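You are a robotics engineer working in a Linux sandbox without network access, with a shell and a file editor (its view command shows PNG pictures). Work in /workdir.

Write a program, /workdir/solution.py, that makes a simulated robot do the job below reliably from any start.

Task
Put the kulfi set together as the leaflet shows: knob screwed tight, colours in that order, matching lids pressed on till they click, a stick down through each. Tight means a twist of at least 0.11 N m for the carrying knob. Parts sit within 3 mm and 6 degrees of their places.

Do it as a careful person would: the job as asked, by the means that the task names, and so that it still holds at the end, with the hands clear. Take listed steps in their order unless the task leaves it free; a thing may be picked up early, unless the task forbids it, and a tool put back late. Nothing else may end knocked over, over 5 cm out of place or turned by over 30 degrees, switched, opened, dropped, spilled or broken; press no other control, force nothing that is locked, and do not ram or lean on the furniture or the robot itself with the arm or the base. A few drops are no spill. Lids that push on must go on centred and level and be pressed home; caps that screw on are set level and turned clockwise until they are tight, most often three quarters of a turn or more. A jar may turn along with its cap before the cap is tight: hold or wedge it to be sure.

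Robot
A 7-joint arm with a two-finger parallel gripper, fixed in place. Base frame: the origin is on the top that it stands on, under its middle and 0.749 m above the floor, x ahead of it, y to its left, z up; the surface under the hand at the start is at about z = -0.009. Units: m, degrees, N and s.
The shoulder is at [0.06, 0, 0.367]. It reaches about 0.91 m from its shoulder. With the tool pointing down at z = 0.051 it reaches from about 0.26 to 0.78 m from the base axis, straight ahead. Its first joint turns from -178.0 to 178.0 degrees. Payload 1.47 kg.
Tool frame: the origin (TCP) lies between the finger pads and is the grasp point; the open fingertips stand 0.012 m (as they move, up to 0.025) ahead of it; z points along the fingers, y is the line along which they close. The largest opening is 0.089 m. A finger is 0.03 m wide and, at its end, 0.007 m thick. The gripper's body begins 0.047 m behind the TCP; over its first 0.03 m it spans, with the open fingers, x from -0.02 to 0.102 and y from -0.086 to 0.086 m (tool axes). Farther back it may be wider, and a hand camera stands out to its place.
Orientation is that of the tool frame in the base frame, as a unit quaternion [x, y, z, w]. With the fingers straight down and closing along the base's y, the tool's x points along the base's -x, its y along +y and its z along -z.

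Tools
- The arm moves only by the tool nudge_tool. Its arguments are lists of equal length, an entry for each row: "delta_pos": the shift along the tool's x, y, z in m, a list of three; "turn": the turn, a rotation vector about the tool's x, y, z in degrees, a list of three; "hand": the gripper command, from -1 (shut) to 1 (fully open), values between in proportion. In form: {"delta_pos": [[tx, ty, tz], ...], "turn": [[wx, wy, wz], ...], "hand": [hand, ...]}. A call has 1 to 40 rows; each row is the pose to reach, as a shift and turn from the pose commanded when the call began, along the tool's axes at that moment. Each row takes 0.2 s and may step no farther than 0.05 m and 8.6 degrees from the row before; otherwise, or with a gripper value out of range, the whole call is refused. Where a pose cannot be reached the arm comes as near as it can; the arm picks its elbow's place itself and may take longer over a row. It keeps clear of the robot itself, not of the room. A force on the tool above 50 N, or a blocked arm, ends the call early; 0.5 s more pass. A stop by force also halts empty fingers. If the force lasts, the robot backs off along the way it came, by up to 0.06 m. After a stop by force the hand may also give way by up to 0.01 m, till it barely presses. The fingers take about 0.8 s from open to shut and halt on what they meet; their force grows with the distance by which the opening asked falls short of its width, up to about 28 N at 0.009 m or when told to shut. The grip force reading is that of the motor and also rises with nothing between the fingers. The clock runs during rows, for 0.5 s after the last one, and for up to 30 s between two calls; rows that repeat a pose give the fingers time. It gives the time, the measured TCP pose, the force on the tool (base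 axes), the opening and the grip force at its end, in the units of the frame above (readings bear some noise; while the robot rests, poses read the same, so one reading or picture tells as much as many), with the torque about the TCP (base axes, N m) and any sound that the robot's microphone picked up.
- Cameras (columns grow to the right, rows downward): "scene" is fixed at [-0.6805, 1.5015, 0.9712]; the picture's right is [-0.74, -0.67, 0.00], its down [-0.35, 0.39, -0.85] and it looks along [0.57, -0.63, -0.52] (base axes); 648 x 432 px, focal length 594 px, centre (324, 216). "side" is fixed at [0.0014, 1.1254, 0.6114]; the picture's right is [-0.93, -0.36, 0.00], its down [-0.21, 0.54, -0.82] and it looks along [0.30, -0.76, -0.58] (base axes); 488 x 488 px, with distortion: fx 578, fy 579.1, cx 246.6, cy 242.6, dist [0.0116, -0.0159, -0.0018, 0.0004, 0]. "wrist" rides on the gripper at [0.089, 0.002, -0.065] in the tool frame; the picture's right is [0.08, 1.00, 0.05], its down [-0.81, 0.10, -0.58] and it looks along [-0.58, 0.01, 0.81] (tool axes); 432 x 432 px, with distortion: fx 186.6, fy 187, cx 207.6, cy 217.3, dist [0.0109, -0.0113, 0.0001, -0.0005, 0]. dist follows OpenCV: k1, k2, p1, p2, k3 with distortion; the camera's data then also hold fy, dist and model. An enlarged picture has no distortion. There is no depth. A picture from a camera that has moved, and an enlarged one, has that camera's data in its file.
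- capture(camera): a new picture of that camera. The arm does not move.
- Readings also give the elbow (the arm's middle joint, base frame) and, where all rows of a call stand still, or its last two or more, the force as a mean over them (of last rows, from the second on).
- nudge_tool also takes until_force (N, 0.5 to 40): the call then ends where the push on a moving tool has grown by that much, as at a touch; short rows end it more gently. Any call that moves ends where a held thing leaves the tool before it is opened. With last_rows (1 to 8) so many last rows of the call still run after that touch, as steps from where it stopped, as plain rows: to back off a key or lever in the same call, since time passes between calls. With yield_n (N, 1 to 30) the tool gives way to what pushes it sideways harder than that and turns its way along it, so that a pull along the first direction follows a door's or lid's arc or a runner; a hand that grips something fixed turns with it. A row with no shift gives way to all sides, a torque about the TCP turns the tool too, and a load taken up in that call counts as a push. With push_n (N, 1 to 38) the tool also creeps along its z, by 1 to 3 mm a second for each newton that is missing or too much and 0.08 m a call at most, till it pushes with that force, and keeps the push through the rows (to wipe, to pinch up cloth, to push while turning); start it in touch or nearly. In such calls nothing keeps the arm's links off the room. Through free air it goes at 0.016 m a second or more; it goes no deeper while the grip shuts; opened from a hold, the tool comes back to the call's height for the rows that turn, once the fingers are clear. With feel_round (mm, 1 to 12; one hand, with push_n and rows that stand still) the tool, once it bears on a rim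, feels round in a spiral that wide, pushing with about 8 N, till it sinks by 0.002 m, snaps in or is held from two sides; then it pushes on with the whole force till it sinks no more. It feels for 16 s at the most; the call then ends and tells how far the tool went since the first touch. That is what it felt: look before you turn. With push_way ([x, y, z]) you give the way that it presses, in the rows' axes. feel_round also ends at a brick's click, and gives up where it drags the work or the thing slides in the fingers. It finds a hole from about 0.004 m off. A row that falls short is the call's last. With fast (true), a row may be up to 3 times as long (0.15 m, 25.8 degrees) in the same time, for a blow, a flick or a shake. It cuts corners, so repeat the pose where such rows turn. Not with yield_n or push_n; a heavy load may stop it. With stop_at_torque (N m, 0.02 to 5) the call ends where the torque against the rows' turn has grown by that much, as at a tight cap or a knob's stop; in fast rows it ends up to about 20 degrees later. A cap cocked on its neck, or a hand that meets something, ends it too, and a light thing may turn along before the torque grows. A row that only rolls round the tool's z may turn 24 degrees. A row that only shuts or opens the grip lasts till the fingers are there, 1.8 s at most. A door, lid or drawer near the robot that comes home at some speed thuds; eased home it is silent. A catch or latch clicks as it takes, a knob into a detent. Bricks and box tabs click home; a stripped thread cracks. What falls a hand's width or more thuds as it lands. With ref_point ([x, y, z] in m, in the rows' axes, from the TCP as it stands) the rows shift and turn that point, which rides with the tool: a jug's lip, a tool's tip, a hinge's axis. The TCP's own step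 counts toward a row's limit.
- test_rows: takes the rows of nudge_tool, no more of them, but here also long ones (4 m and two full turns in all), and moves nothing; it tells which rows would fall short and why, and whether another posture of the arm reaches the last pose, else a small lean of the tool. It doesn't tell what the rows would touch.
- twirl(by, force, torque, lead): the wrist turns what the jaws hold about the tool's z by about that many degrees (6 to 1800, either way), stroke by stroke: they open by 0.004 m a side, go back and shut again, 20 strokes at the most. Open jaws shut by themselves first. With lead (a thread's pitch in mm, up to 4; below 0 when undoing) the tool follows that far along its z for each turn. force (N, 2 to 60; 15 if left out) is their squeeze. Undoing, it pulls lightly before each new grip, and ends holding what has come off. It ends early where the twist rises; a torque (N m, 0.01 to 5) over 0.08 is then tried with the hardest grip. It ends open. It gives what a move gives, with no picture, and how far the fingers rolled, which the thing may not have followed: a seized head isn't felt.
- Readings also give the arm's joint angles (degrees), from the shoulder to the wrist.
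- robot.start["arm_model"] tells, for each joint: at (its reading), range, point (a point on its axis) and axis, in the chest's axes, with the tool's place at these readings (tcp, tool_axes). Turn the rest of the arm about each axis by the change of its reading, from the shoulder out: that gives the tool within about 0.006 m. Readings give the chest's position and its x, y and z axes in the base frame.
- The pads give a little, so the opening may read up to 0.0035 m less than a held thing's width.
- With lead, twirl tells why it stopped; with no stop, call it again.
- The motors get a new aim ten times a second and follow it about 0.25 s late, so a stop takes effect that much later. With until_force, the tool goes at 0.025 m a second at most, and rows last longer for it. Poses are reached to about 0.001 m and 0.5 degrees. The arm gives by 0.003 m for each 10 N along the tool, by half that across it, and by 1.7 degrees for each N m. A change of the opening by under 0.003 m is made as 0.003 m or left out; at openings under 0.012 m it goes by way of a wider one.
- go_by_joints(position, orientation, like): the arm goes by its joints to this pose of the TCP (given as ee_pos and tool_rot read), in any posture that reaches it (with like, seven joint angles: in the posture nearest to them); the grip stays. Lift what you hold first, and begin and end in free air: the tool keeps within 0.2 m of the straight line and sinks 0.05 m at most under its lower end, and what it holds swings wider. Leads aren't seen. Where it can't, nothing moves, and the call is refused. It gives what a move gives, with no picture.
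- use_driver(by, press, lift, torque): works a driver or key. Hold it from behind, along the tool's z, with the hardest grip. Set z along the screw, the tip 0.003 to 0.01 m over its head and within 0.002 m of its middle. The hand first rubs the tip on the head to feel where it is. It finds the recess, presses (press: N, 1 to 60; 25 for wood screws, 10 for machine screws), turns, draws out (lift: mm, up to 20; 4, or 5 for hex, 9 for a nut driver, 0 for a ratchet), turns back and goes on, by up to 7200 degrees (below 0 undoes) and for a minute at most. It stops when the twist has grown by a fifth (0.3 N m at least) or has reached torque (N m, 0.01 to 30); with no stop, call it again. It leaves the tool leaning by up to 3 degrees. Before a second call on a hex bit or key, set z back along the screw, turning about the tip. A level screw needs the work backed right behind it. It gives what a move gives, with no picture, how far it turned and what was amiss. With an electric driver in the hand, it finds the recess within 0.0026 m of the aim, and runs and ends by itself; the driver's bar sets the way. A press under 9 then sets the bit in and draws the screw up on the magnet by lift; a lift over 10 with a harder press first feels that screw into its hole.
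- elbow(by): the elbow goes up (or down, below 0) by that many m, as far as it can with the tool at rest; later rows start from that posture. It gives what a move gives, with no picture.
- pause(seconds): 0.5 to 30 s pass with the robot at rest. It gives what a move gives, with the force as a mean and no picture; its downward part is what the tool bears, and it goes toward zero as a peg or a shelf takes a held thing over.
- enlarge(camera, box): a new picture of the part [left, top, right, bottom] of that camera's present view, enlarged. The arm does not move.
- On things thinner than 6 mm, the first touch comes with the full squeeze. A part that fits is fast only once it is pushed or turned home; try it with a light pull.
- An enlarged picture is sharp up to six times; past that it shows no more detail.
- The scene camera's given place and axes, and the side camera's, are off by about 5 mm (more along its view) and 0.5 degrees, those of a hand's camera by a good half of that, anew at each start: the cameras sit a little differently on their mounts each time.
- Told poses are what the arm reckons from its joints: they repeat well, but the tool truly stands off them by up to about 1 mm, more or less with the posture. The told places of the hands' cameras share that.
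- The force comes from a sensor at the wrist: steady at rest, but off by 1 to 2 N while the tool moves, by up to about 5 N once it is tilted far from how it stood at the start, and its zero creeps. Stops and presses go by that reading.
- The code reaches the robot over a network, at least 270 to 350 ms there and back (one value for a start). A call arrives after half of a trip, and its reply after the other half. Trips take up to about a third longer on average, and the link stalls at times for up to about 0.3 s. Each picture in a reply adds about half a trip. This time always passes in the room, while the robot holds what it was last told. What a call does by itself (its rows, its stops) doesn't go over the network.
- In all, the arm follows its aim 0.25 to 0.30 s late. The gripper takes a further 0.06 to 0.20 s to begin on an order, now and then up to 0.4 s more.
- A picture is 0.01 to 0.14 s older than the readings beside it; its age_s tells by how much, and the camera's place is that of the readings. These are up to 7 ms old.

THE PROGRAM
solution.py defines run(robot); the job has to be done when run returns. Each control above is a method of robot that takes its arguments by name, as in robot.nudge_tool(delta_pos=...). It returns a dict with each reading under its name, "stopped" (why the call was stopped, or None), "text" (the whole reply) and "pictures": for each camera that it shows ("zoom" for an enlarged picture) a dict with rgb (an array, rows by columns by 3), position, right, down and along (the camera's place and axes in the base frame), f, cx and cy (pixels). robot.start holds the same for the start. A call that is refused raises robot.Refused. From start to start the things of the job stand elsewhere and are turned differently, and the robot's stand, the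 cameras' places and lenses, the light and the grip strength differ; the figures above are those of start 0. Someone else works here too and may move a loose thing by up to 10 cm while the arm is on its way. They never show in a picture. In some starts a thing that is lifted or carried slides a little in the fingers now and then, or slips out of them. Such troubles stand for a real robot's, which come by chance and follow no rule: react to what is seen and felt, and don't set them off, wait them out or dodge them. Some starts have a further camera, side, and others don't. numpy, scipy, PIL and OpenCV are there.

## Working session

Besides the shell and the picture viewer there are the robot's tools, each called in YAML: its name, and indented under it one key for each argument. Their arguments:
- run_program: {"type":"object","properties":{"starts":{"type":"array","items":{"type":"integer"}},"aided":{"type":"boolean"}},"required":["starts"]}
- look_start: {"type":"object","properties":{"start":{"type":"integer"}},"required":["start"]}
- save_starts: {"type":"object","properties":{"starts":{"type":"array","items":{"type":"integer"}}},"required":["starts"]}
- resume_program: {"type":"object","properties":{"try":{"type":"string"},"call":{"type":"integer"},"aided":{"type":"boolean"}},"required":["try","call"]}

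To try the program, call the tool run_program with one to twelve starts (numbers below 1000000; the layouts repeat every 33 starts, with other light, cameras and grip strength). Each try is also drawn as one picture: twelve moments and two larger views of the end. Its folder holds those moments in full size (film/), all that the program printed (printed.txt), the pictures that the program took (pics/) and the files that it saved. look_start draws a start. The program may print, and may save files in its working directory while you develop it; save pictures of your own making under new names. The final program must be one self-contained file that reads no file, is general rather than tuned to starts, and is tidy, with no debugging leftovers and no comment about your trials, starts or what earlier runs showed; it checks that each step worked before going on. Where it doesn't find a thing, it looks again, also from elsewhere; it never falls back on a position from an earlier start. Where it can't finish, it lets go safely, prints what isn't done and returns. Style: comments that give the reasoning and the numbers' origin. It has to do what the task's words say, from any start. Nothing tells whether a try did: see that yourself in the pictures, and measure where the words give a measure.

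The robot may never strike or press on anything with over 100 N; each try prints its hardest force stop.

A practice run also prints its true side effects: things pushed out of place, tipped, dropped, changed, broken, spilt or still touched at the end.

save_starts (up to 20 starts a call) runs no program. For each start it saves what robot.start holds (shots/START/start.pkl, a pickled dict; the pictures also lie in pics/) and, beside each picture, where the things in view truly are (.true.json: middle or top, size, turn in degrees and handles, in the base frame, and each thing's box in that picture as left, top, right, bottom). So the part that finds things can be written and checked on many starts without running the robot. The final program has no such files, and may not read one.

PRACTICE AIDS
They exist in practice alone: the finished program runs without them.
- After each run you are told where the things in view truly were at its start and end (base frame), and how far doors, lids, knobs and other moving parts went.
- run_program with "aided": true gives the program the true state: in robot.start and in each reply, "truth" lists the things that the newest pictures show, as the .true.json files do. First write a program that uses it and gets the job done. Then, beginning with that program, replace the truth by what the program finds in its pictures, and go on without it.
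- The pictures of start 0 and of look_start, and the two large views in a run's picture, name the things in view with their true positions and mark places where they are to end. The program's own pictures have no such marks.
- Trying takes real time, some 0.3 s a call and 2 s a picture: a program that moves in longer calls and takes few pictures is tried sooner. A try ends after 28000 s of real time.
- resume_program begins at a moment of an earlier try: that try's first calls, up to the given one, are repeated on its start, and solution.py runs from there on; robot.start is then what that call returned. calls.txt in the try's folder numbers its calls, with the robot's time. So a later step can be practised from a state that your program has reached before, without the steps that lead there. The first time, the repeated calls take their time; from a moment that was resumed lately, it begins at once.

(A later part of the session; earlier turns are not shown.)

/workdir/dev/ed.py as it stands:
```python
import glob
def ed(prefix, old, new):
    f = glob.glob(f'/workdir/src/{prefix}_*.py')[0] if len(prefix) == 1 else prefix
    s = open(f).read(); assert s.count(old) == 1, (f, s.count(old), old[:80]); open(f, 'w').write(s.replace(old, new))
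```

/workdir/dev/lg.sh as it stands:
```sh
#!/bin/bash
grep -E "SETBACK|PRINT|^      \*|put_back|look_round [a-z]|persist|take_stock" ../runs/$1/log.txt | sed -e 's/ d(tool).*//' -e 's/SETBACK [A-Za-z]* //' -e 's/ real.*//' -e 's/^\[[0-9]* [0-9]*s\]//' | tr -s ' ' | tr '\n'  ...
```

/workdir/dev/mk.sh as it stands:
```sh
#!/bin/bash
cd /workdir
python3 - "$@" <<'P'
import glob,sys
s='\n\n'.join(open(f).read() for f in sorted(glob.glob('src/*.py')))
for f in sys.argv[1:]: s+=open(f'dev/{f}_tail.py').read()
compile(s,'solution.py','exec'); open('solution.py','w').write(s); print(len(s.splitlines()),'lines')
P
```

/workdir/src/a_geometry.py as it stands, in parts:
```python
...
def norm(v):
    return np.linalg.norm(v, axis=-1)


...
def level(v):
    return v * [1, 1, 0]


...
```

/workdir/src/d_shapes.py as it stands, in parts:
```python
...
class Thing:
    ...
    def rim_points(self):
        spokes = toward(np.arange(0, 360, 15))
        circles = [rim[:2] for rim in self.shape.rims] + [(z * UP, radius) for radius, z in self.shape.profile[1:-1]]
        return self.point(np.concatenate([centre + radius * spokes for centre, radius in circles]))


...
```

```bash
cd /workdir/dev; python3 - <<'E'
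from ed import ed
ed('f','''        return [pose for pose in poses if norm(level(pose.rim_points()[::6, None]) - others).min() > 0.008]
''','''        gaps = [min(norm(level(pose.rim_points()[::6, None]) - others).min(), 0.04) for pose in poses]
        return [pose for pose, gap in zip(poses, gaps) if gap > max(0.6 * max(gaps), 0.008)]      # it may roll a little
''')
E
OMP_NUM_THREADS=1 python3 w4.py "[(23,0)]+[(L,1) for L in (0,10,18,19,25)]+[(L,2) for L in (3,4,6,13,16,26)]" | cut -c1-110; cd ..; dev/mk.sh debug
```

```text
23/0 lean -35 room 3 goals 17 -> [ 274. -267.] tilt 90 gap 19 room 7 then direct 17s
0/1 lean -30 room 10 goals 8 -> [217.  84.] tilt 90 gap 37 room 1 then direct 12s
10/1 lean 55 room 10 goals 21 -> [263. -53.] tilt 90 gap 26 room 1 then direct 19s
18/1 lean -30 room 9 goals 19 -> [326.  62.] tilt 90 gap 23 room 1 then direct 15s
19/1 lean 55 room 3 goals 8 -> [ 182. -107.] tilt 90 gap 39 room 0 then direct 11s
25/1 lean -30 room 9 goals 9 -> [ 276. -293.] tilt 90 gap 31 room 1 then direct 12s
3/2 lean -30 room 8 goals 8 -> [ -78. -335.] tilt 90 gap 15 room 1 then direct 9s
4/2 lean -30 room 10 goals 8 -> [419. -91.] tilt 90 gap 49 room 2 then direct 12s
6/2 lean -30 room 3 goals 28 -> [ 240. -151.] tilt 90 gap 14 room 2 then direct 19s
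13/2 lean -30 room 12 goals 17 -> [ 306. -296.] tilt 90 gap 36 room 2 then direct 13s
16/2 lean -30 room 12 goals 8 -> [376.  15.] tilt 90 gap 78 room 2 then direct 10s
26/2 lean -30 room 9 goals 8 -> [391. -90.] tilt 90 gap 39 room 1 then direct 10s
1871 lines
```

resume_program:
  try: "042_start1013"
  call: 71

```text
start 1013: the program ran to its end; ended at 1885 s after 880 calls; force stops 0; side effects: none; picture: runs/043_start1013/film.png
truly, at the start (base frame, m): kulfi stand middle [0.299, 0.076, 0.057], turned -97.0 degrees; green kulfi mould middle [0.207, 0.32, 0.047], turned 70.0 degrees; bamboo stick middle [0.391, 0.274, 0.079], turned -49.0 degrees; yellow kulfi mould middle [0.309, 0.226, 0.047], turned -102.0 degrees; bamboo stick middle [0.358, 0.277, 0.079], turned -99.0 degrees; pink kulfi mould middle [0.19, 0.254, 0.047], turned 30.0 degrees; bamboo stick middle [0.397, 0.32, 0.079], turned -125.0 degrees; green kulfi mould middle [0.307, 0.312, 0.047], turned -114.0 degrees; bamboo stick middle [0.365, 0.323, 0.079], turned -99.0 degrees; yellow kulfi mould middle [0.285, 0.386, 0.047], turned -99.0 degrees; bamboo stick middle [0.404, 0.364, 0.079], turned -76.0 degrees; pink kulfi mould middle [0.039, 0.329, 0.043], turned -58.0 degrees; bamboo stick middle [0.368, 0.374, 0.079], turned -138.0 degrees; carrying knob middle [0.208, -0.161, 0.015], turned -69.0 degrees; green mould lid middle [0.36, -0.134, 0.009], turned -75.0 degrees; yellow mould lid middle [0.345, -0.309, 0.009], turned -164.0 degrees
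truly, at the end (base frame, m): kulfi stand middle [0.299, 0.075, 0.057], turned -97.0 degrees; green kulfi mould middle [0.291, 0.01, 0.051], turned 52.0 degrees; bamboo stick middle [0.246, 0.116, 0.082], turned -59.0 degrees; yellow kulfi mould middle [0.246, 0.116, 0.051], turned 155.0 degrees; bamboo stick middle [0.239, 0.049, 0.082], turned 100.0 degrees; pink kulfi mould middle [0.238, 0.049, 0.051], turned -10.0 degrees; bamboo stick middle [0.306, 0.141, 0.082], turned 2.0 degrees; green kulfi mould middle [0.307, 0.141, 0.051], turned 166.0 degrees; bamboo stick middle [0.291, 0.01, 0.082], turned 104.0 degrees; yellow kulfi mould middle [0.351, 0.036, 0.051], turned -99.0 degrees; bamboo stick middle [0.36, 0.101, 0.082], turned -115.0 degrees; pink kulfi mould middle [0.359, 0.101, 0.051], turned 91.0 degrees; bamboo stick middle [0.352, 0.036, 0.082], turned -136.0 degrees; carrying knob middle [0.299, 0.075, 0.127], turned -168.0 degrees; green mould lid middle [0.291, 0.01, 0.106], turned -23.0 degrees; yellow mould lid middle [0.246, 0.116, 0.106], turned -81.0 degrees
64 no black knob is in sight
151 the black knob could only be laid down anew
```

```bash
cd /workdir; cp -r src backup/src_043; cd dev; for r in ../runs/0{29,31,33,35,37,38,40,41}_*; do ./lg.sh $(basename $r) 2>/dev/null | grep -v "slipped\|stick r" | grep "no longer\|not where\|missed" | sed "s/^/$(basename $r)/" | sed 's/take_stock #[0-9]*;//; s/ m 0\.[0-9]*//g; s/\[[^]]*\]//g' | cut -c1-230; done
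```

```text
029_start184 yellow lid r 0.302; the yellow lid is not where it should be;  * yellow lid  tilt 0.0; * pink lid  tilt 0.0; * green lid  tilt 0.0; * yellow lid  tilt 0.0; 
031_start211 pink lid r 0.207; the pink lid is not where it should be;  * green lid  tilt 0.0; * pink lid  tilt 0.0; 
031_start214 black knob r 0.287; the black knob is not where it should be;  #4 look_round black knob  tilt 89.8; * black knob  tilt 89.8; the knob does not go into its seat; put_back ; take_stock #45; #46 look_round black knob  ti
031_start215 yellow lid r 0.324; the fingers missed the yellow lid; the yellow lid is no longer where it was;  * green lid  tilt 0.0; * yellow lid  tilt 0.0; 
033_start224 pink lid r 0.338; the fingers missed the pink lid; the pink lid is no longer where it was;  * yellow lid  tilt 0.0; * pink lid  tilt 0.0; * green lid  tilt 0.0; * pink lid  tilt 0.0; 
033_start225 black knob r 0.318; the black knob is not where it should be;  #4 look_round black knob  tilt 90.3; #5 look_round black knob~  tilt 5.5; #6 look_round black knob~  tilt 5.5; * black knob  tilt 90.3; 
033_start229 black knob r 0.236; the black knob is not where it should be;  #4 look_round black knob  tilt 67.4; #5 look_round black knob  tilt 4.3; #6 look_round black knob~  tilt 10.0; #7 look_round black knob~  tilt 10.1; * bla
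033_start233 yellow lid r 0.366; the yellow lid is not where it should be;  * yellow lid  tilt 0.0; * yellow lid  tilt 0.0; * green lid  tilt 0.0; * green lid  tilt 0.0; * pink lid  tilt 0.0; * pink lid  tilt 0.0; 
035_start246 pink lid r 0.210; the pink lid is not where it should be;  * yellow lid  tilt 0.0; * green lid  tilt 0.0; * pink lid  tilt 0.0; 
035_start248 black knob r 0.357; the fingers met something on the way to the black knob; the fingers met something on the way to the black knob; the fingers met something on the way to the black knob;  * black knob  tilt 0.0; the 
037_start251 pink lid r 0.199; the pink lid is not where it should be;  * green lid  tilt 0.0; * pink lid  tilt 0.0; * yellow lid  tilt 0.0; 
037_start260 yellow lid r 0.417; the yellow lid is not where it should be;  * yellow lid  tilt 0.0; * yellow lid  tilt 0.0; * pink lid  tilt 0.0; * pink lid  tilt 0.0; * green lid  tilt 0.0; 
038_start284 green lid r 0.184; the green lid is not where it should be;  * green lid  tilt 0.0; * yellow lid  tilt 0.0; 
040_start1009 black knob r 0.280; no black knob is in sight;  #2 look_round black knob  tilt 41.0; #3 look_round black knob  tilt 1.7; #4 look_round black knob~  tilt 18.2; #5 look_round black knob~  tilt 14.6; * black knob  tilt 
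041_start349 green lid r 0.241; the fingers missed the green lid; the green lid is no longer where it was;  * pink lid  tilt 0.0; * green lid  tilt 0.0; 
```

run_program:
  starts: [1020,316,298,279]

```text
start 1020: the program ran to its end; ended at 1395 s after 697 calls; force stops 0; side effects: none; picture: runs/044_start1020/film.png
truly, at the start (base frame, m): kulfi stand middle [0.271, 0.127, 0.056], turned -50.0 degrees; green kulfi mould middle [0.341, 0.355, 0.047], turned 36.0 degrees; bamboo stick middle [0.268, 0.577, 0.077], turned -13.0 degrees; pink kulfi mould middle [0.255, 0.361, 0.047], turned -121.0 degrees; bamboo stick middle [0.277, 0.547, 0.077], turned 17.0 degrees; yellow kulfi mould middle [0.233, 0.45, 0.047], turned 141.0 degrees; bamboo stick middle [0.226, 0.565, 0.077], turned 43.0 degrees; green kulfi mould middle [0.354, 0.457, 0.047], turned 148.0 degrees; bamboo stick middle [0.236, 0.53, 0.077], turned 15.0 degrees; pink kulfi mould middle [0.055, 0.415, 0.043], turned 156.0 degrees; bamboo stick middle [0.184, 0.55, 0.077], turned 12.0 degrees; yellow kulfi mould middle [0.157, 0.396, 0.047], turned -61.0 degrees; bamboo stick middle [0.193, 0.522, 0.077], turned 17.0 degrees; carrying knob middle [0.451, -0.047, 0.017], turned 21.0 degrees; green mould lid middle [0.278, -0.075, 0.01], turned 168.0 degrees; pink mould lid middle [0.417, -0.172, 0.01], turned 124.0 degrees
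truly, at the end (base frame, m): kulfi stand middle [0.271, 0.127, 0.056], turned -50.0 degrees; green kulfi mould middle [0.23, 0.174, 0.051], turned 92.0 degrees; bamboo stick middle [0.333, 0.138, 0.081], turned -50.0 degrees; pink kulfi mould middle [0.209, 0.115, 0.051], turned -133.0 degrees; bamboo stick middle [0.312, 0.08, 0.081], turned 102.0 degrees; yellow kulfi mould middle [0.292, 0.186, 0.051], turned 165.0 degrees; bamboo stick middle [0.293, 0.186, 0.081], turned 9.0 degrees; green kulfi mould middle [0.311, 0.079, 0.051], turned 38.0 degrees; bamboo stick middle [0.25, 0.067, 0.081], turned -47.0 degrees; pink kulfi mould middle [0.332, 0.138, 0.051], turned 115.0 degrees; bamboo stick middle [0.23, 0.175, 0.081], turned -26.0 degrees; yellow kulfi mould middle [0.249, 0.067, 0.051], turned -97.0 degrees; bamboo stick middle [0.209, 0.115, 0.081], turned 116.0 degrees; carrying knob middle [0.271, 0.127, 0.123], turned -66.0 degrees; green mould lid middle [0.311, 0.079, 0.103], turned -152.0 degrees; pink mould lid middle [0.209, 0.115, 0.103], turned -171.0 degrees

start 316: the program ran to its end; ended at 1371 s after 685 calls; force stops 0; side effects: none; picture: runs/044_start316/film.png
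truly, at the start (base frame, m): kulfi stand middle [0.285, 0.168, 0.059], turned -100.0 degrees; green kulfi mould middle [0.267, 0.429, 0.051], turned -90.0 degrees; bamboo stick middle [0.404, 0.382, 0.08], turned -38.0 degrees; yellow kulfi mould middle [0.183, 0.368, 0.051], turned -8.0 degrees; bamboo stick middle [0.373, 0.372, 0.08], turned -40.0 degrees; pink kulfi mould middle [0.271, 0.339, 0.051], turned 12.0 degrees; bamboo stick middle [0.39, 0.424, 0.08], turned -74.0 degrees; green kulfi mould middle [0.299, 0.519, 0.051], turned 21.0 degrees; bamboo stick middle [0.363, 0.415, 0.08], turned -59.0 degrees; yellow kulfi mould middle [0.188, 0.528, 0.051], turned -152.0 degrees; bamboo stick middle [0.382, 0.466, 0.08], turned -63.0 degrees; pink kulfi mould middle [0.046, 0.424, 0.047], turned -67.0 degrees; bamboo stick middle [0.348, 0.456, 0.08], turned -37.0 degrees; carrying knob middle [0.15, -0.098, 0.021], turned -121.0 degrees; green mould lid middle [0.264, -0.103, 0.015], turned -52.0 degrees; yellow mould lid middle [0.177, -0.022, 0.015], turned -10.0 degrees
truly, at the end (base frame, m): kulfi stand middle [0.286, 0.168, 0.059], turned -100.0 degrees; green kulfi mould middle [0.275, 0.107, 0.054], turned -18.0 degrees; bamboo stick middle [0.239, 0.208, 0.083], turned -38.0 degrees; yellow kulfi mould middle [0.238, 0.208, 0.054], turned 17.0 degrees; bamboo stick middle [0.228, 0.146, 0.083], turned -31.0 degrees; pink kulfi mould middle [0.228, 0.146, 0.054], turned 160.0 degrees; bamboo stick middle [0.333, 0.127, 0.083], turned 14.0 degrees; green kulfi mould middle [0.296, 0.228, 0.054], turned -40.0 degrees; bamboo stick middle [0.276, 0.108, 0.083], turned 134.0 degrees; yellow kulfi mould middle [0.334, 0.128, 0.054], turned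 130.0 degrees; bamboo stick middle [0.343, 0.189, 0.083], turned -103.0 degrees; pink kulfi mould middle [0.343, 0.189, 0.054], turned -118.0 degrees; bamboo stick middle [0.296, 0.228, 0.083], turned -59.0 degrees; carrying knob middle [0.286, 0.168, 0.125], turned 46.0 degrees; green mould lid middle [0.296, 0.228, 0.105], turned 10.0 degrees; yellow mould lid middle [0.334, 0.128, 0.105], turned -60.0 degrees

start 298: the program ran to its end; ended at 1320 s after 668 calls; force stops 0; side effects: none; picture: runs/044_start298/film.png
truly, at the start (base frame, m): kulfi stand middle [0.294, 0.12, 0.053], turned -90.0 degrees; pink kulfi mould middle [0.284, 0.292, 0.044], turned -31.0 degrees; bamboo stick middle [0.388, 0.341, 0.074], turned -130.0 degrees; green kulfi mould middle [0.047, 0.363, 0.04], turned -54.0 degrees; bamboo stick middle [0.36, 0.333, 0.074], turned -78.0 degrees; yellow kulfi mould middle [0.254, 0.375, 0.044], turned 168.0 degrees; bamboo stick middle [0.379, 0.385, 0.074], turned -132.0 degrees; pink kulfi mould middle [-0.051, 0.384, 0.04], turned -102.0 degrees; bamboo stick middle [0.351, 0.377, 0.074], turned -78.0 degrees; green kulfi mould middle [0.245, 0.473, 0.044], turned -56.0 degrees; bamboo stick middle [0.375, 0.428, 0.074], turned -78.0 degrees; yellow kulfi mould middle [0.169, 0.318, 0.044], turned -153.0 degrees; bamboo stick middle [0.341, 0.421, 0.074], turned -78.0 degrees; carrying knob middle [0.289, -0.126, 0.013], turned 172.0 degrees; pink mould lid middle [0.403, -0.159, 0.006], turned 163.0 degrees; green mould lid middle [0.369, -0.08, 0.006], turned -145.0 degrees
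truly, at the end (base frame, m): kulfi stand middle [0.293, 0.12, 0.053], turned -91.0 degrees; pink kulfi mould middle [0.293, 0.056, 0.048], turned 157.0 degrees; bamboo stick middle [0.293, 0.056, 0.078], turned -177.0 degrees; green kulfi mould middle [0.238, 0.152, 0.048], turned -155.0 degrees; bamboo stick middle [0.237, 0.09, 0.078], turned 102.0 degrees; yellow kulfi mould middle [0.349, 0.153, 0.048], turned -122.0 degrees; bamboo stick middle [0.293, 0.184, 0.078], turned -92.0 degrees; pink kulfi mould middle [0.293, 0.185, 0.048], turned -53.0 degrees; bamboo stick middle [0.238, 0.153, 0.078], turned 112.0 degrees; green kulfi mould middle [0.348, 0.088, 0.048], turned -96.0 degrees; bamboo stick middle [0.349, 0.153, 0.078], turned -90.0 degrees; yellow kulfi mould middle [0.237, 0.089, 0.048], turned 167.0 degrees; bamboo stick middle [0.347, 0.088, 0.078], turned 151.0 degrees; carrying knob middle [0.293, 0.12, 0.121], turned 62.0 degrees; pink mould lid middle [0.293, 0.185, 0.101], turned -117.0 degrees; green mould lid middle [0.348, 0.088, 0.101], turned -127.0 degrees

start 279: the program ran to its end; ended at 1426 s after 731 calls; force stops 0; side effects: none; picture: runs/044_start279/film.png
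truly, at the start (base frame, m): kulfi stand middle [0.281, 0.042, 0.054], turned -118.0 degrees; green kulfi mould middle [0.399, 0.351, 0.045], turned 127.0 degrees; bamboo stick middle [0.44, 0.222, 0.075], turned -117.0 degrees; pink kulfi mould middle [0.276, 0.331, 0.045], turned 0.0 degrees; bamboo stick middle [0.409, 0.238, 0.075], turned -117.0 degrees; yellow kulfi mould middle [0.354, 0.277, 0.045], turned -39.0 degrees; bamboo stick middle [0.461, 0.264, 0.075], turned -117.0 degrees; green kulfi mould middle [0.362, 0.191, 0.045], turned -6.0 degrees; bamboo stick middle [0.432, 0.275, 0.075], turned -157.0 degrees; pink kulfi mould middle [0.237, 0.431, 0.041], turned -3.0 degrees; bamboo stick middle [0.482, 0.305, 0.075], turned -124.0 degrees; yellow kulfi mould middle [0.272, 0.226, 0.045], turned -146.0 degrees; bamboo stick middle [0.456, 0.321, 0.075], turned -63.0 degrees; carrying knob middle [0.305, -0.329, 0.013], turned -159.0 degrees; green mould lid middle [0.162, -0.163, 0.007], turned 154.0 degrees; pink mould lid middle [0.211, -0.277, 0.007], turned -99.0 degrees
truly, at the end (base frame, m): kulfi stand middle [0.281, 0.042, 0.054], turned -119.0 degrees; green kulfi mould middle [0.312, 0.099, 0.049], turned 5.0 degrees; bamboo stick middle [0.249, -0.015, 0.08], turned -135.0 degrees; pink kulfi mould middle [0.247, 0.098, 0.049], turned 95.0 degrees; bamboo stick middle [0.215, 0.04, 0.08], turned -142.0 degrees; yellow kulfi mould middle [0.347, 0.043, 0.049], turned 131.0 degrees; bamboo stick middle [0.315, -0.014, 0.08], turned -108.0 degrees; green kulfi mould middle [0.249, -0.016, 0.049], turned -47.0 degrees; bamboo stick middle [0.246, 0.098, 0.08], turned -137.0 degrees; pink kulfi mould middle [0.315, -0.014, 0.049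], turned -141.0 degrees; bamboo stick middle [0.347, 0.043, 0.08], turned -140.0 degrees; yellow kulfi mould middle [0.216, 0.04, 0.049], turned -16.0 degrees; bamboo stick middle [0.312, 0.099, 0.08], turned 160.0 degrees; carrying knob middle [0.281, 0.042, 0.124], turned 179.0 degrees; green mould lid middle [0.312, 0.099, 0.103], turned -138.0 degrees; pink mould lid middle [0.247, 0.098, 0.103], turned -9.0 degrees
```

```bash
cd /workdir; cp -r src backup/src_044; dev/mk.sh; md5sum solution.py
```

```text
1794 lines
36fecd05cda5773f90a9ea51def6c58f  solution.py
```

run_program:
  starts: [1023,1024,1025,1026,1027,1028,1029,1030,1031,1032,1033]

```text
start 1023: the program ran to its end; ended at 1378 s after 685 calls; force stops 0; side effects: none; picture: runs/045_start1023/film.png
truly, at the start (base frame, m): kulfi stand middle [0.291, 0.36, 0.053], turned -104.0 degrees; yellow kulfi mould middle [0.271, 0.562, 0.044], turned -42.0 degrees; bamboo stick middle [0.399, 0.609, 0.074], turned -94.0 degrees; pink kulfi mould middle [0.272, 0.652, 0.044], turned -85.0 degrees; bamboo stick middle [0.365, 0.608, 0.074], turned -88.0 degrees; green kulfi mould middle [0.044, 0.678, 0.04], turned 31.0 degrees; bamboo stick middle [0.397, 0.654, 0.074], turned -69.0 degrees; yellow kulfi mould middle [0.165, 0.546, 0.044], turned 150.0 degrees; bamboo stick middle [0.358, 0.654, 0.074], turned -142.0 degrees; pink kulfi mould middle [0.264, 0.741, 0.044], turned 170.0 degrees; bamboo stick middle [0.395, 0.696, 0.074], turned -109.0 degrees; green kulfi mould middle [0.207, 0.683, 0.044], turned 68.0 degrees; bamboo stick middle [0.361, 0.697, 0.074], turned -88.0 degrees; carrying knob middle [0.351, 0.184, 0.013], turned 124.0 degrees; yellow mould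 lid middle [0.383, 0.037, 0.006], turned -131.0 degrees; pink mould lid middle [0.306, 0.1, 0.006], turned 155.0 degrees
truly, at the end (base frame, m): kulfi stand middle [0.291, 0.36, 0.053], turned -104.0 degrees; yellow kulfi mould middle [0.307, 0.422, 0.048], turned -62.0 degrees; bamboo stick middle [0.23, 0.343, 0.078], turned 131.0 degrees; pink kulfi mould middle [0.337, 0.316, 0.048], turned -37.0 degrees; bamboo stick middle [0.275, 0.299, 0.078], turned -57.0 degrees; green kulfi mould middle [0.23, 0.343, 0.048], turned 51.0 degrees; bamboo stick middle [0.246, 0.405, 0.078], turned -90.0 degrees; yellow kulfi mould middle [0.275, 0.299, 0.048], turned 79.0 degrees; bamboo stick middle [0.336, 0.316, 0.078], turned -172.0 degrees; pink kulfi mould middle [0.245, 0.405, 0.048], turned 70.0 degrees; bamboo stick middle [0.307, 0.422, 0.078], turned -119.0 degrees; green kulfi mould middle [0.352, 0.378, 0.048], turned 43.0 degrees; bamboo stick middle [0.352, 0.377, 0.078], turned -80.0 degrees; carrying knob middle [0.291, 0.36, 0.121], turned 116.0 degrees; yellow mould lid middle [0.275, 0.299, 0.1], turned -100.0 degrees; pink mould lid middle [0.337, 0.316, 0.1], turned -150.0 degrees

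start 1024: the program ran to its end; ended at 1368 s after 676 calls; force stops 0; side effects: none; picture: runs/045_start1024/film.png
truly, at the start (base frame, m): kulfi stand middle [0.294, 0.12, 0.053], turned -90.0 degrees; pink kulfi mould middle [0.284, 0.292, 0.044], turned -31.0 degrees; bamboo stick middle [0.388, 0.341, 0.074], turned -130.0 degrees; green kulfi mould middle [0.047, 0.363, 0.04], turned -54.0 degrees; bamboo stick middle [0.36, 0.333, 0.074], turned -78.0 degrees; yellow kulfi mould middle [0.254, 0.375, 0.044], turned 168.0 degrees; bamboo stick middle [0.379, 0.385, 0.074], turned -132.0 degrees; pink kulfi mould middle [-0.051, 0.384, 0.04], turned -102.0 degrees; bamboo stick middle [0.351, 0.377, 0.074], turned -78.0 degrees; green kulfi mould middle [0.245, 0.473, 0.044], turned -56.0 degrees; bamboo stick middle [0.375, 0.428, 0.074], turned -78.0 degrees; yellow kulfi mould middle [0.169, 0.318, 0.044], turned -153.0 degrees; bamboo stick middle [0.341, 0.421, 0.074], turned -78.0 degrees; carrying knob middle [0.289, -0.126, 0.013], turned 172.0 degrees; pink mould lid middle [0.403, -0.159, 0.006], turned 163.0 degrees; green mould lid middle [0.369, -0.08, 0.006], turned -145.0 degrees
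truly, at the end (base frame, m): kulfi stand middle [0.293, 0.12, 0.053], turned -90.0 degrees; pink kulfi mould middle [0.292, 0.056, 0.048], turned 154.0 degrees; bamboo stick middle [0.292, 0.056, 0.078], turned -170.0 degrees; green kulfi mould middle [0.238, 0.153, 0.048], turned -156.0 degrees; bamboo stick middle [0.238, 0.089, 0.078], turned 63.0 degrees; yellow kulfi mould middle [0.35, 0.152, 0.048], turned -122.0 degrees; bamboo stick middle [0.294, 0.185, 0.078], turned -102.0 degrees; pink kulfi mould middle [0.294, 0.184, 0.048], turned -54.0 degrees; bamboo stick middle [0.238, 0.153, 0.078], turned 112.0 degrees; green kulfi mould middle [0.349, 0.088, 0.048], turned -96.0 degrees; bamboo stick middle [0.349, 0.152, 0.078], turned -90.0 degrees; yellow kulfi mould middle [0.238, 0.089, 0.048], turned 163.0 degrees; bamboo stick middle [0.349, 0.088, 0.078], turned 151.0 degrees; carrying knob middle [0.293, 0.12, 0.121], turned 73.0 degrees; pink mould lid middle [0.294, 0.184, 0.101], turned -119.0 degrees; green mould lid middle [0.349, 0.088, 0.101], turned -126.0 degrees

start 1025: the program ran to its end; ended at 1296 s after 677 calls; force stops 0; side effects: none; picture: runs/045_start1025/film.png
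truly, at the start (base frame, m): kulfi stand middle [0.329, 0.154, 0.059], turned -62.0 degrees; green kulfi mould middle [0.022, 0.472, 0.046], turned -99.0 degrees; bamboo stick middle [0.396, 0.409, 0.079], turned -88.0 degrees; pink kulfi mould middle [0.27, 0.511, 0.05], turned -81.0 degrees; bamboo stick middle [0.362, 0.404, 0.079], turned -59.0 degrees; yellow kulfi mould middle [0.258, 0.447, 0.05], turned 177.0 degrees; bamboo stick middle [0.384, 0.455, 0.079], turned -128.0 degrees; green kulfi mould middle [0.296, 0.348, 0.05], turned 34.0 degrees; bamboo stick middle [0.354, 0.447, 0.079], turned -79.0 degrees; pink kulfi mould middle [0.178, 0.418, 0.05], turned -9.0 degrees; bamboo stick middle [0.377, 0.497, 0.079], turned -115.0 degrees; yellow kulfi mould middle [0.204, 0.351, 0.05], turned -173.0 degrees; bamboo stick middle [0.343, 0.492, 0.079], turned -115.0 degrees; carrying knob middle [0.264, -0.191, 0.019], turned 134.0 degrees; green mould lid middle [0.257, -0.076, 0.013], turned 153.0 degrees; pink mould lid middle [0.374, -0.036, 0.013], turned 47.0 degrees
truly, at the end (base frame, m): kulfi stand middle [0.328, 0.154, 0.059], turned -63.0 degrees; green kulfi mould middle [0.299, 0.21, 0.054], turned -179.0 degrees; bamboo stick middle [0.267, 0.159, 0.083], turned -158.0 degrees; pink kulfi mould middle [0.391, 0.151, 0.054], turned -108.0 degrees; bamboo stick middle [0.293, 0.101, 0.083], turned -19.0 degrees; yellow kulfi mould middle [0.362, 0.207, 0.054], turned 128.0 degrees; bamboo stick middle [0.298, 0.211, 0.083], turned -148.0 degrees; green kulfi mould middle [0.357, 0.098, 0.054], turned 144.0 degrees; bamboo stick middle [0.356, 0.098, 0.083], turned -133.0 degrees; pink kulfi mould middle [0.266, 0.158, 0.054], turned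 -3.0 degrees; bamboo stick middle [0.362, 0.207, 0.083], turned -147.0 degrees; yellow kulfi mould middle [0.293, 0.101, 0.054], turned 164.0 degrees; bamboo stick middle [0.391, 0.151, 0.083], turned -148.0 degrees; carrying knob middle [0.328, 0.154, 0.126], turned -75.0 degrees; green mould lid middle [0.357, 0.098, 0.106], turned -98.0 degrees; pink mould lid middle [0.266, 0.158, 0.106], turned 55.0 degrees

start 1026: the program ran to its end; ended at 1390 s after 701 calls; force stops 0; side effects: none; picture: runs/045_start1026/film.png
truly, at the start (base frame, m): kulfi stand middle [0.26, -0.414, 0.051], turned 152.0 degrees; yellow kulfi mould middle [0.423, -0.438, 0.043], turned 35.0 degrees; bamboo stick middle [0.449, -0.528, 0.072], turned 168.0 degrees; pink kulfi mould middle [0.439, -0.333, 0.043], turned -88.0 degrees; bamboo stick middle [0.455, -0.495, 0.072], turned 168.0 degrees; green kulfi mould middle [0.678, -0.328, 0.039], turned 104.0 degrees; bamboo stick middle [0.492, -0.537, 0.072], turned 168.0 degrees; yellow kulfi mould middle [0.593, -0.364, 0.043], turned 5.0 degrees; bamboo stick middle [0.499, -0.504, 0.072], turned 168.0 degrees; pink kulfi mould middle [0.591, -0.438, 0.043], turned 51.0 degrees; bamboo stick middle [0.535, -0.546, 0.072], turned 168.0 degrees; green kulfi mould middle [0.484, -0.439, 0.043], turned -9.0 degrees; bamboo stick middle [0.542, -0.513, 0.072], turned 168.0 degrees; carrying knob middle [-0.079, -0.314, 0.012], turned 36.0 degrees; yellow mould lid middle [0.06, -0.439, 0.006], turned -157.0 degrees; pink mould lid middle [0.109, -0.292, 0.006], turned 102.0 degrees
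truly, at the end (base frame, m): kulfi stand middle [0.26, -0.414, 0.051], turned 152.0 degrees; yellow kulfi mould middle [0.204, -0.384, 0.046], turned -133.0 degrees; bamboo stick middle [0.204, -0.384, 0.076], turned 150.0 degrees; pink kulfi mould middle [0.313, -0.38, 0.046], turned -51.0 degrees; bamboo stick middle [0.258, -0.351, 0.076], turned 160.0 degrees; green kulfi mould middle [0.262, -0.476, 0.046], turned 24.0 degrees; bamboo stick middle [0.207, -0.447, 0.076], turned 96.0 degrees; yellow kulfi mould middle [0.315, -0.443, 0.046], turned -35.0 degrees; bamboo stick middle [0.313, -0.38, 0.076], turned -132.0 degrees; pink kulfi mould middle [0.207, -0.447, 0.046], turned 32.0 degrees; bamboo stick middle [0.262, -0.477, 0.076], turned -179.0 degrees; green kulfi mould middle [0.258, -0.351, 0.046], turned -149.0 degrees; bamboo stick middle [0.315, -0.444, 0.076], turned 158.0 degrees; carrying knob middle [0.26, -0.414, 0.118], turned 8.0 degrees; yellow mould lid middle [0.204, -0.384, 0.098], turned -60.0 degrees; pink mould lid middle [0.207, -0.447, 0.098], turned 122.0 degrees

start 1027: the program ran to its end; ended at 1485 s after 766 calls; force stops 0; side effects: none; picture: runs/045_start1027/film.png
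truly, at the start (base frame, m): kulfi stand middle [0.437, 0.068, 0.065], turned -111.0 degrees; yellow kulfi mould middle [0.482, 0.277, 0.055], turned -169.0 degrees; bamboo stick middle [0.646, 0.218, 0.087], turned -166.0 degrees; pink kulfi mould middle [0.535, 0.425, 0.055], turned -20.0 degrees; bamboo stick middle [0.617, 0.232, 0.087], turned -121.0 degrees; green kulfi mould middle [0.492, 0.365, 0.055], turned 63.0 degrees; bamboo stick middle [0.67, 0.255, 0.087], turned -96.0 degrees; yellow kulfi mould middle [0.629, 0.366, 0.055], turned -150.0 degrees; bamboo stick middle [0.641, 0.271, 0.087], turned -134.0 degrees; pink kulfi mould middle [0.57, 0.326, 0.055], turned 110.0 degrees; bamboo stick middle [0.698, 0.295, 0.087], turned -121.0 degrees; green kulfi mould middle [0.553, 0.261, 0.055], turned -159.0 degrees; bamboo stick middle [0.666, 0.315, 0.087], turned -148.0 degrees; carrying knob middle [0.421, -0.111, 0.022], turned 133.0 degrees; yellow mould lid middle [0.189, -0.105, 0.015], turned 39.0 degrees; pink mould lid middle [0.265, -0.164, 0.015], turned 59.0 degrees
truly, at the end (base frame, m): kulfi stand middle [0.437, 0.068, 0.065], turned -111.0 degrees; yellow kulfi mould middle [0.413, 0.004, 0.06], turned 172.0 degrees; bamboo stick middle [0.413, 0.003, 0.092], turned 174.0 degrees; pink kulfi mould middle [0.481, 0.015, 0.06], turned -48.0 degrees; bamboo stick middle [0.371, 0.057, 0.092], turned -134.0 degrees; green kulfi mould middle [0.505, 0.079, 0.06], turned 34.0 degrees; bamboo stick middle [0.481, 0.015, 0.092], turned -7.0 degrees; yellow kulfi mould middle [0.462, 0.132, 0.06], turned 140.0 degrees; bamboo stick middle [0.392, 0.121, 0.092], turned -131.0 degrees; pink kulfi mould middle [0.393, 0.121, 0.06],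 turned 154.0 degrees; bamboo stick middle [0.504, 0.078, 0.092], turned -101.0 degrees; green kulfi mould middle [0.37, 0.057, 0.06], turned 41.0 degrees; bamboo stick middle [0.461, 0.132, 0.092], turned -147.0 degrees; carrying knob middle [0.437, 0.068, 0.138], turned 34.0 degrees; yellow mould lid middle [0.462, 0.132, 0.116], turned 90.0 degrees; pink mould lid middle [0.481, 0.015, 0.116], turned -38.0 degrees

start 1028: the program ran to its end; ended at 1406 s after 739 calls; force stops 0; side effects: none; picture: runs/045_start1028/film.png
truly, at the start (base frame, m): kulfi stand middle [0.445, 0.049, 0.059], turned -129.0 degrees; pink kulfi mould middle [0.583, 0.183, 0.05], turned 119.0 degrees; bamboo stick middle [0.666, 0.101, 0.079], turned -162.0 degrees; green kulfi mould middle [0.5, 0.243, 0.05], turned 46.0 degrees; bamboo stick middle [0.654, 0.126, 0.079], turned -169.0 degrees; yellow kulfi mould middle [0.583, 0.264, 0.05], turned 138.0 degrees; bamboo stick middle [0.708, 0.111, 0.079], turned -162.0 degrees; pink kulfi mould middle [0.55, 0.429, 0.046], turned -153.0 degrees; bamboo stick middle [0.697, 0.14, 0.079], turned -128.0 degrees; green kulfi mould middle [0.659, 0.208, 0.05], turned -29.0 degrees; bamboo stick middle [0.746, 0.123, 0.079], turned -146.0 degrees; yellow kulfi mould middle [0.699, 0.257, 0.05], turned -42.0 degrees; bamboo stick middle [0.737, 0.159, 0.079], turned -162.0 degrees; carrying knob middle [0.225, -0.255, 0.021], turned 39.0 degrees; pink mould lid middle [0.304, -0.144, 0.015], turned -113.0 degrees; green mould lid middle [0.192, -0.12, 0.015], turned -154.0 degrees
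truly, at the end (base frame, m): kulfi stand middle [0.445, 0.049, 0.059], turned -129.0 degrees; pink kulfi mould middle [0.406, 0.002, 0.054], turned 89.0 degrees; bamboo stick middle [0.407, 0.002, 0.082], turned -172.0 degrees; green kulfi mould middle [0.423, 0.105, 0.054], turned 136.0 degrees; bamboo stick middle [0.385, 0.058, 0.082], turned -168.0 degrees; yellow kulfi mould middle [0.384, 0.058, 0.054], turned 138.0 degrees; bamboo stick middle [0.467, -0.008, 0.082], turned -159.0 degrees; pink kulfi mould middle [0.482, 0.096, 0.054], turned 117.0 degrees; bamboo stick middle [0.422, 0.106, 0.082], turned -68.0 degrees; green kulfi mould middle [0.467, -0.008, 0.054], turned -159.0 degrees; bamboo stick middle [0.504, 0.039, 0.082], turned -108.0 degrees; yellow kulfi mould middle [0.504, 0.039, 0.054], turned 8.0 degrees; bamboo stick middle [0.482, 0.097, 0.082], turned 170.0 degrees; carrying knob middle [0.445, 0.049, 0.123], turned 124.0 degrees; pink mould lid middle [0.406, 0.002, 0.104], turned -95.0 degrees; green mould lid middle [0.467, -0.008, 0.104], turned -113.0 degrees

start 1029: the program ran to its end; ended at 1425 s after 723 calls; force stops 0; side effects: none; picture: runs/045_start1029/film.png
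truly, at the start (base frame, m): kulfi stand middle [0.268, 0.171, 0.057], turned -67.0 degrees; yellow kulfi mould middle [0.297, 0.422, 0.048], turned -62.0 degrees; bamboo stick middle [0.419, 0.36, 0.079], turned -81.0 degrees; green kulfi mould middle [0.103, 0.475, 0.044], turned -143.0 degrees; bamboo stick middle [0.385, 0.364, 0.078], turned -114.0 degrees; pink kulfi mould middle [0.301, 0.323, 0.048], turned -65.0 degrees; bamboo stick middle [0.424, 0.406, 0.079], turned -101.0 degrees; yellow kulfi mould middle [0.229, 0.316, 0.048], turned -135.0 degrees; bamboo stick middle [0.39, 0.413, 0.079], turned -101.0 degrees; green kulfi mould middle [0.338, 0.489, 0.048], turned -83.0 degrees; bamboo stick middle [0.437, 0.451, 0.079], turned -101.0 degrees; pink kulfi mould middle [0.232, 0.568, 0.044], turned 156.0 degrees; bamboo stick middle [0.4, 0.457, 0.079], turned -62.0 degrees; carrying knob middle [0.368, -0.063, 0.016], turned 143.0 degrees; yellow mould lid middle [0.22, -0.006, 0.009], turned 153.0 degrees; green mould lid middle [0.376, -0.124, 0.009], turned -89.0 degrees
truly, at the end (base frame, m): kulfi stand middle [0.268, 0.171, 0.057], turned -67.0 degrees; yellow kulfi mould middle [0.243, 0.231, 0.052], turned -62.0 degrees; bamboo stick middle [0.203, 0.179, 0.083], turned 152.0 degrees; green kulfi mould middle [0.203, 0.178, 0.052], turned -116.0 degrees; bamboo stick middle [0.229, 0.118, 0.083], turned -163.0 degrees; pink kulfi mould middle [0.229, 0.118, 0.052], turned -25.0 degrees; bamboo stick middle [0.243, 0.231, 0.083], turned -97.0 degrees; yellow kulfi mould middle [0.293, 0.111, 0.052], turned -175.0 degrees; bamboo stick middle [0.293, 0.112, 0.083], turned -74.0 degrees; green kulfi mould middle [0.333, 0.163, 0.052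], turned 107.0 degrees; bamboo stick middle [0.308, 0.223, 0.083], turned -110.0 degrees; pink kulfi mould middle [0.307, 0.223, 0.052], turned 110.0 degrees; bamboo stick middle [0.334, 0.164, 0.083], turned -80.0 degrees; carrying knob middle [0.268, 0.171, 0.127], turned 3.0 degrees; yellow mould lid middle [0.243, 0.231, 0.106], turned -84.0 degrees; green mould lid middle [0.203, 0.179, 0.106], turned -16.0 degrees

start 1030: the program ran to its end; ended at 1397 s after 705 calls; force stops 0; side effects: none; picture: runs/045_start1030/film.png
truly, at the start (base frame, m): kulfi stand middle [0.179, 0.237, 0.057], turned -58.0 degrees; green kulfi mould middle [-0.166, 0.49, 0.044], turned -51.0 degrees; bamboo stick middle [0.139, 0.478, 0.077], turned -70.0 degrees; yellow kulfi mould middle [0.034, 0.453, 0.048], turned -76.0 degrees; bamboo stick middle [0.108, 0.464, 0.077], turned -62.0 degrees; pink kulfi mould middle [0.074, 0.383, 0.048], turned -118.0 degrees; bamboo stick middle [0.121, 0.521, 0.077], turned -35.0 degrees; green kulfi mould middle [0.003, 0.509, 0.048], turned -134.0 degrees; bamboo stick middle [0.088, 0.503, 0.077], turned -62.0 degrees; yellow kulfi mould middle [0.026, 0.326, 0.048], turned 166.0 degrees; bamboo stick middle [0.099, 0.557, 0.077], turned -30.0 degrees; pink kulfi mould middle [-0.127, 0.382, 0.044], turned 177.0 degrees; bamboo stick middle [0.07, 0.546, 0.077], turned -131.0 degrees; carrying knob middle [0.403, 0.147, 0.017], turned -109.0 degrees; green mould lid middle [0.478, -0.007, 0.011], turned 112.0 degrees; yellow mould lid middle [0.388, -0.001, 0.011], turned -134.0 degrees
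truly, at the end (base frame, m): kulfi stand middle [0.204, 0.258, 0.057], turned -59.0 degrees; green kulfi mould middle [0.171, 0.311, 0.052], turned -119.0 degrees; bamboo stick middle [0.237, 0.203, 0.081], turned -81.0 degrees; yellow kulfi mould middle [0.267, 0.259, 0.052], turned -116.0 degrees; bamboo stick middle [0.172, 0.203, 0.081], turned -44.0 degrees; pink kulfi mould middle [0.172, 0.203, 0.052], turned -3.0 degrees; bamboo stick middle [0.266, 0.26, 0.081], turned -62.0 degrees; green kulfi mould middle [0.236, 0.203, 0.052], turned 166.0 degrees; bamboo stick middle [0.14, 0.257, 0.081], turned -79.0 degrees; yellow kulfi mould middle [0.141, 0.257, 0.052], turned 67.0 degrees; bamboo stick middle [0.235, 0.312, 0.081], turned -72.0 degrees; pink kulfi mould middle [0.234, 0.313, 0.052], turned 76.0 degrees; bamboo stick middle [0.172, 0.311, 0.081], turned -151.0 degrees; carrying knob middle [0.204, 0.258, 0.124], turned 45.0 degrees; green mould lid middle [0.236, 0.203, 0.103], turned 169.0 degrees; yellow mould lid middle [0.141, 0.257, 0.103], turned -60.0 degrees

start 1031: the program ran to its end; ended at 1474 s after 759 calls; force stops 0; side effects: none; picture: runs/045_start1031/film.png
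truly, at the start (base frame, m): kulfi stand middle [0.255, 0.191, 0.063], turned -88.0 degrees; green kulfi mould middle [0.063, 0.551, 0.053], turned 15.0 degrees; bamboo stick middle [0.289, 0.431, 0.085], turned -79.0 degrees; pink kulfi mould middle [0.13, 0.525, 0.053], turned -9.0 degrees; bamboo stick middle [0.248, 0.427, 0.085], turned -110.0 degrees; yellow kulfi mould middle [0.147, 0.454, 0.053], turned 11.0 degrees; bamboo stick middle [0.28, 0.478, 0.085], turned -49.0 degrees; green kulfi mould middle [0.114, 0.366, 0.053], turned -65.0 degrees; bamboo stick middle [0.245, 0.468, 0.085], turned -96.0 degrees; pink kulfi mould middle [0.045, 0.487, 0.053], turned -164.0 degrees; bamboo stick middle [0.27, 0.525, 0.085], turned -77.0 degrees; yellow kulfi mould middle [0.178, 0.367, 0.053], turned 142.0 degrees; bamboo stick middle [0.234, 0.518, 0.085], turned -56.0 degrees; carrying knob middle [0.364, -0.015, 0.02], turned 99.0 degrees; green mould lid middle [0.177, 0.034, 0.013], turned 42.0 degrees; pink mould lid middle [0.201, -0.066, 0.013], turned -117.0 degrees
truly, at the end (base frame, m): kulfi stand middle [0.255, 0.192, 0.063], turned -88.0 degrees; green kulfi mould middle [0.252, 0.26, 0.057], turned -25.0 degrees; bamboo stick middle [0.257, 0.124, 0.089], turned -99.0 degrees; pink kulfi mould middle [0.315, 0.16, 0.057], turned 9.0 degrees; bamboo stick middle [0.197, 0.155, 0.089], turned -132.0 degrees; yellow kulfi mould middle [0.313, 0.228, 0.057], turned -40.0 degrees; bamboo stick middle [0.315, 0.16, 0.089], turned -79.0 degrees; green kulfi mould middle [0.257, 0.124, 0.057], turned 85.0 degrees; bamboo stick middle [0.194, 0.224, 0.089], turned -156.0 degrees; pink kulfi mould middle [0.194, 0.224, 0.057], turned 145.0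 degrees; bamboo stick middle [0.313, 0.228, 0.089], turned -103.0 degrees; yellow kulfi mould middle [0.196, 0.154, 0.057], turned -88.0 degrees; bamboo stick middle [0.252, 0.261, 0.089], turned -77.0 degrees; carrying knob middle [0.255, 0.192, 0.135], turned 98.0 degrees; green mould lid middle [0.252, 0.26, 0.113], turned 12.0 degrees; pink mould lid middle [0.315, 0.16, 0.113], turned -149.0 degrees

start 1032: the program ran to its end; ended at 1346 s after 699 calls; force stops 0; side effects: none; picture: runs/045_start1032/film.png
truly, at the start (base frame, m): kulfi stand middle [0.309, 0.135, 0.055], turned -97.0 degrees; yellow kulfi mould middle [0.266, 0.339, 0.046], turned 154.0 degrees; bamboo stick middle [0.393, 0.354, 0.076], turned -99.0 degrees; pink kulfi mould middle [0.203, 0.346, 0.046], turned -44.0 degrees; bamboo stick middle [0.359, 0.363, 0.076], turned -99.0 degrees; green kulfi mould middle [0.11, 0.534, 0.042], turned 128.0 degrees; bamboo stick middle [0.396, 0.403, 0.076], turned -95.0 degrees; yellow kulfi mould middle [0.279, 0.521, 0.046], turned -30.0 degrees; bamboo stick middle [0.366, 0.408, 0.076], turned -99.0 degrees; pink kulfi mould middle [0.025, 0.414, 0.042], turned -161.0 degrees; bamboo stick middle [0.402, 0.446, 0.076], turned -130.0 degrees; green kulfi mould middle [0.309, 0.415, 0.046], turned 15.0 degrees; bamboo stick middle [0.372, 0.449, 0.076], turned -99.0 degrees; carrying knob middle [0.369, -0.074, 0.015], turned -163.0 degrees; yellow mould lid middle [0.297, -0.22, 0.009], turned -45.0 degrees; pink mould lid middle [0.372, -0.187, 0.009], turned 152.0 degrees
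truly, at the end (base frame, m): kulfi stand middle [0.309, 0.135, 0.055], turned -97.0 degrees; yellow kulfi mould middle [0.301, 0.069, 0.05], turned 2.0 degrees; bamboo stick middle [0.301, 0.069, 0.081], turned -159.0 degrees; pink kulfi mould middle [0.257, 0.173, 0.05], turned 12.0 degrees; bamboo stick middle [0.249, 0.109, 0.081], turned -140.0 degrees; green kulfi mould middle [0.368, 0.16, 0.05], turned -143.0 degrees; bamboo stick middle [0.36, 0.096, 0.081], turned -38.0 degrees; yellow kulfi mould middle [0.316, 0.199, 0.05], turned -59.0 degrees; bamboo stick middle [0.258, 0.173, 0.081], turned -107.0 degrees; pink kulfi mould middle [0.361, 0.096, 0.05], turned 149.0 degrees; bamboo stick middle [0.368, 0.16, 0.081], turned -148.0 degrees; green kulfi mould middle [0.248, 0.108, 0.05], turned 126.0 degrees; bamboo stick middle [0.316, 0.199, 0.081], turned -109.0 degrees; carrying knob middle [0.309, 0.135, 0.124], turned 171.0 degrees; yellow mould lid middle [0.301, 0.069, 0.104], turned 9.0 degrees; pink mould lid middle [0.257, 0.173, 0.104], turned -147.0 degrees

start 1033: the program ran to its end; ended at 1571 s after 806 calls; force stops 0; side effects: none; picture: runs/045_start1033/film.png
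truly, at the start (base frame, m): kulfi stand middle [0.256, 0.17, 0.056], turned -97.0 degrees; yellow kulfi mould middle [0.251, 0.365, 0.046], turned 107.0 degrees; bamboo stick middle [0.367, 0.404, 0.078], turned -87.0 degrees; pink kulfi mould middle [0.179, 0.37, 0.046], turned -109.0 degrees; bamboo stick middle [0.331, 0.402, 0.078], turned -87.0 degrees; green kulfi mould middle [0.076, 0.502, 0.042], turned -45.0 degrees; bamboo stick middle [0.365, 0.451, 0.078], turned -87.0 degrees; yellow kulfi mould middle [0.278, 0.516, 0.046], turned 51.0 degrees; bamboo stick middle [0.329, 0.45, 0.078], turned -87.0 degrees; pink kulfi mould middle [0.073, 0.58, 0.042], turned -172.0 degrees; bamboo stick middle [0.368, 0.498, 0.078], turned -58.0 degrees; green kulfi mould middle [0.256, 0.423, 0.046], turned 87.0 degrees; bamboo stick middle [0.332, 0.493, 0.078], turned -75.0 degrees; carrying knob middle [0.385, 0.015, 0.013], turned 166.0 degrees; yellow mould lid middle [0.323, -0.109, 0.007], turned -134.0 degrees; pink mould lid middle [0.316, 0.01, 0.007], turned -147.0 degrees
truly, at the end (base frame, m): kulfi stand middle [0.257, 0.17, 0.056], turned -97.0 degrees; yellow kulfi mould middle [0.247, 0.103, 0.05], turned -54.0 degrees; bamboo stick middle [0.194, 0.144, 0.082], turned -49.0 degrees; pink kulfi mould middle [0.202, 0.211, 0.05], turned -21.0 degrees; bamboo stick middle [0.248, 0.103, 0.082], turned -117.0 degrees; green kulfi mould middle [0.319, 0.196, 0.05], turned 105.0 degrees; bamboo stick middle [0.311, 0.129, 0.082], turned -115.0 degrees; yellow kulfi mould middle [0.265, 0.237, 0.05], turned 93.0 degrees; bamboo stick middle [0.203, 0.212, 0.082], turned -16.0 degrees; pink kulfi mould middle [0.31, 0.129, 0.05], turned 148.0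 degrees; bamboo stick middle [0.319, 0.197, 0.082], turned -76.0 degrees; green kulfi mould middle [0.194, 0.144, 0.05], turned 87.0 degrees; bamboo stick middle [0.264, 0.236, 0.082], turned -88.0 degrees; carrying knob middle [0.257, 0.17, 0.127], turned -107.0 degrees; yellow mould lid middle [0.247, 0.103, 0.106], turned -83.0 degrees; pink mould lid middle [0.31, 0.129, 0.106], turned -108.0 degrees
```

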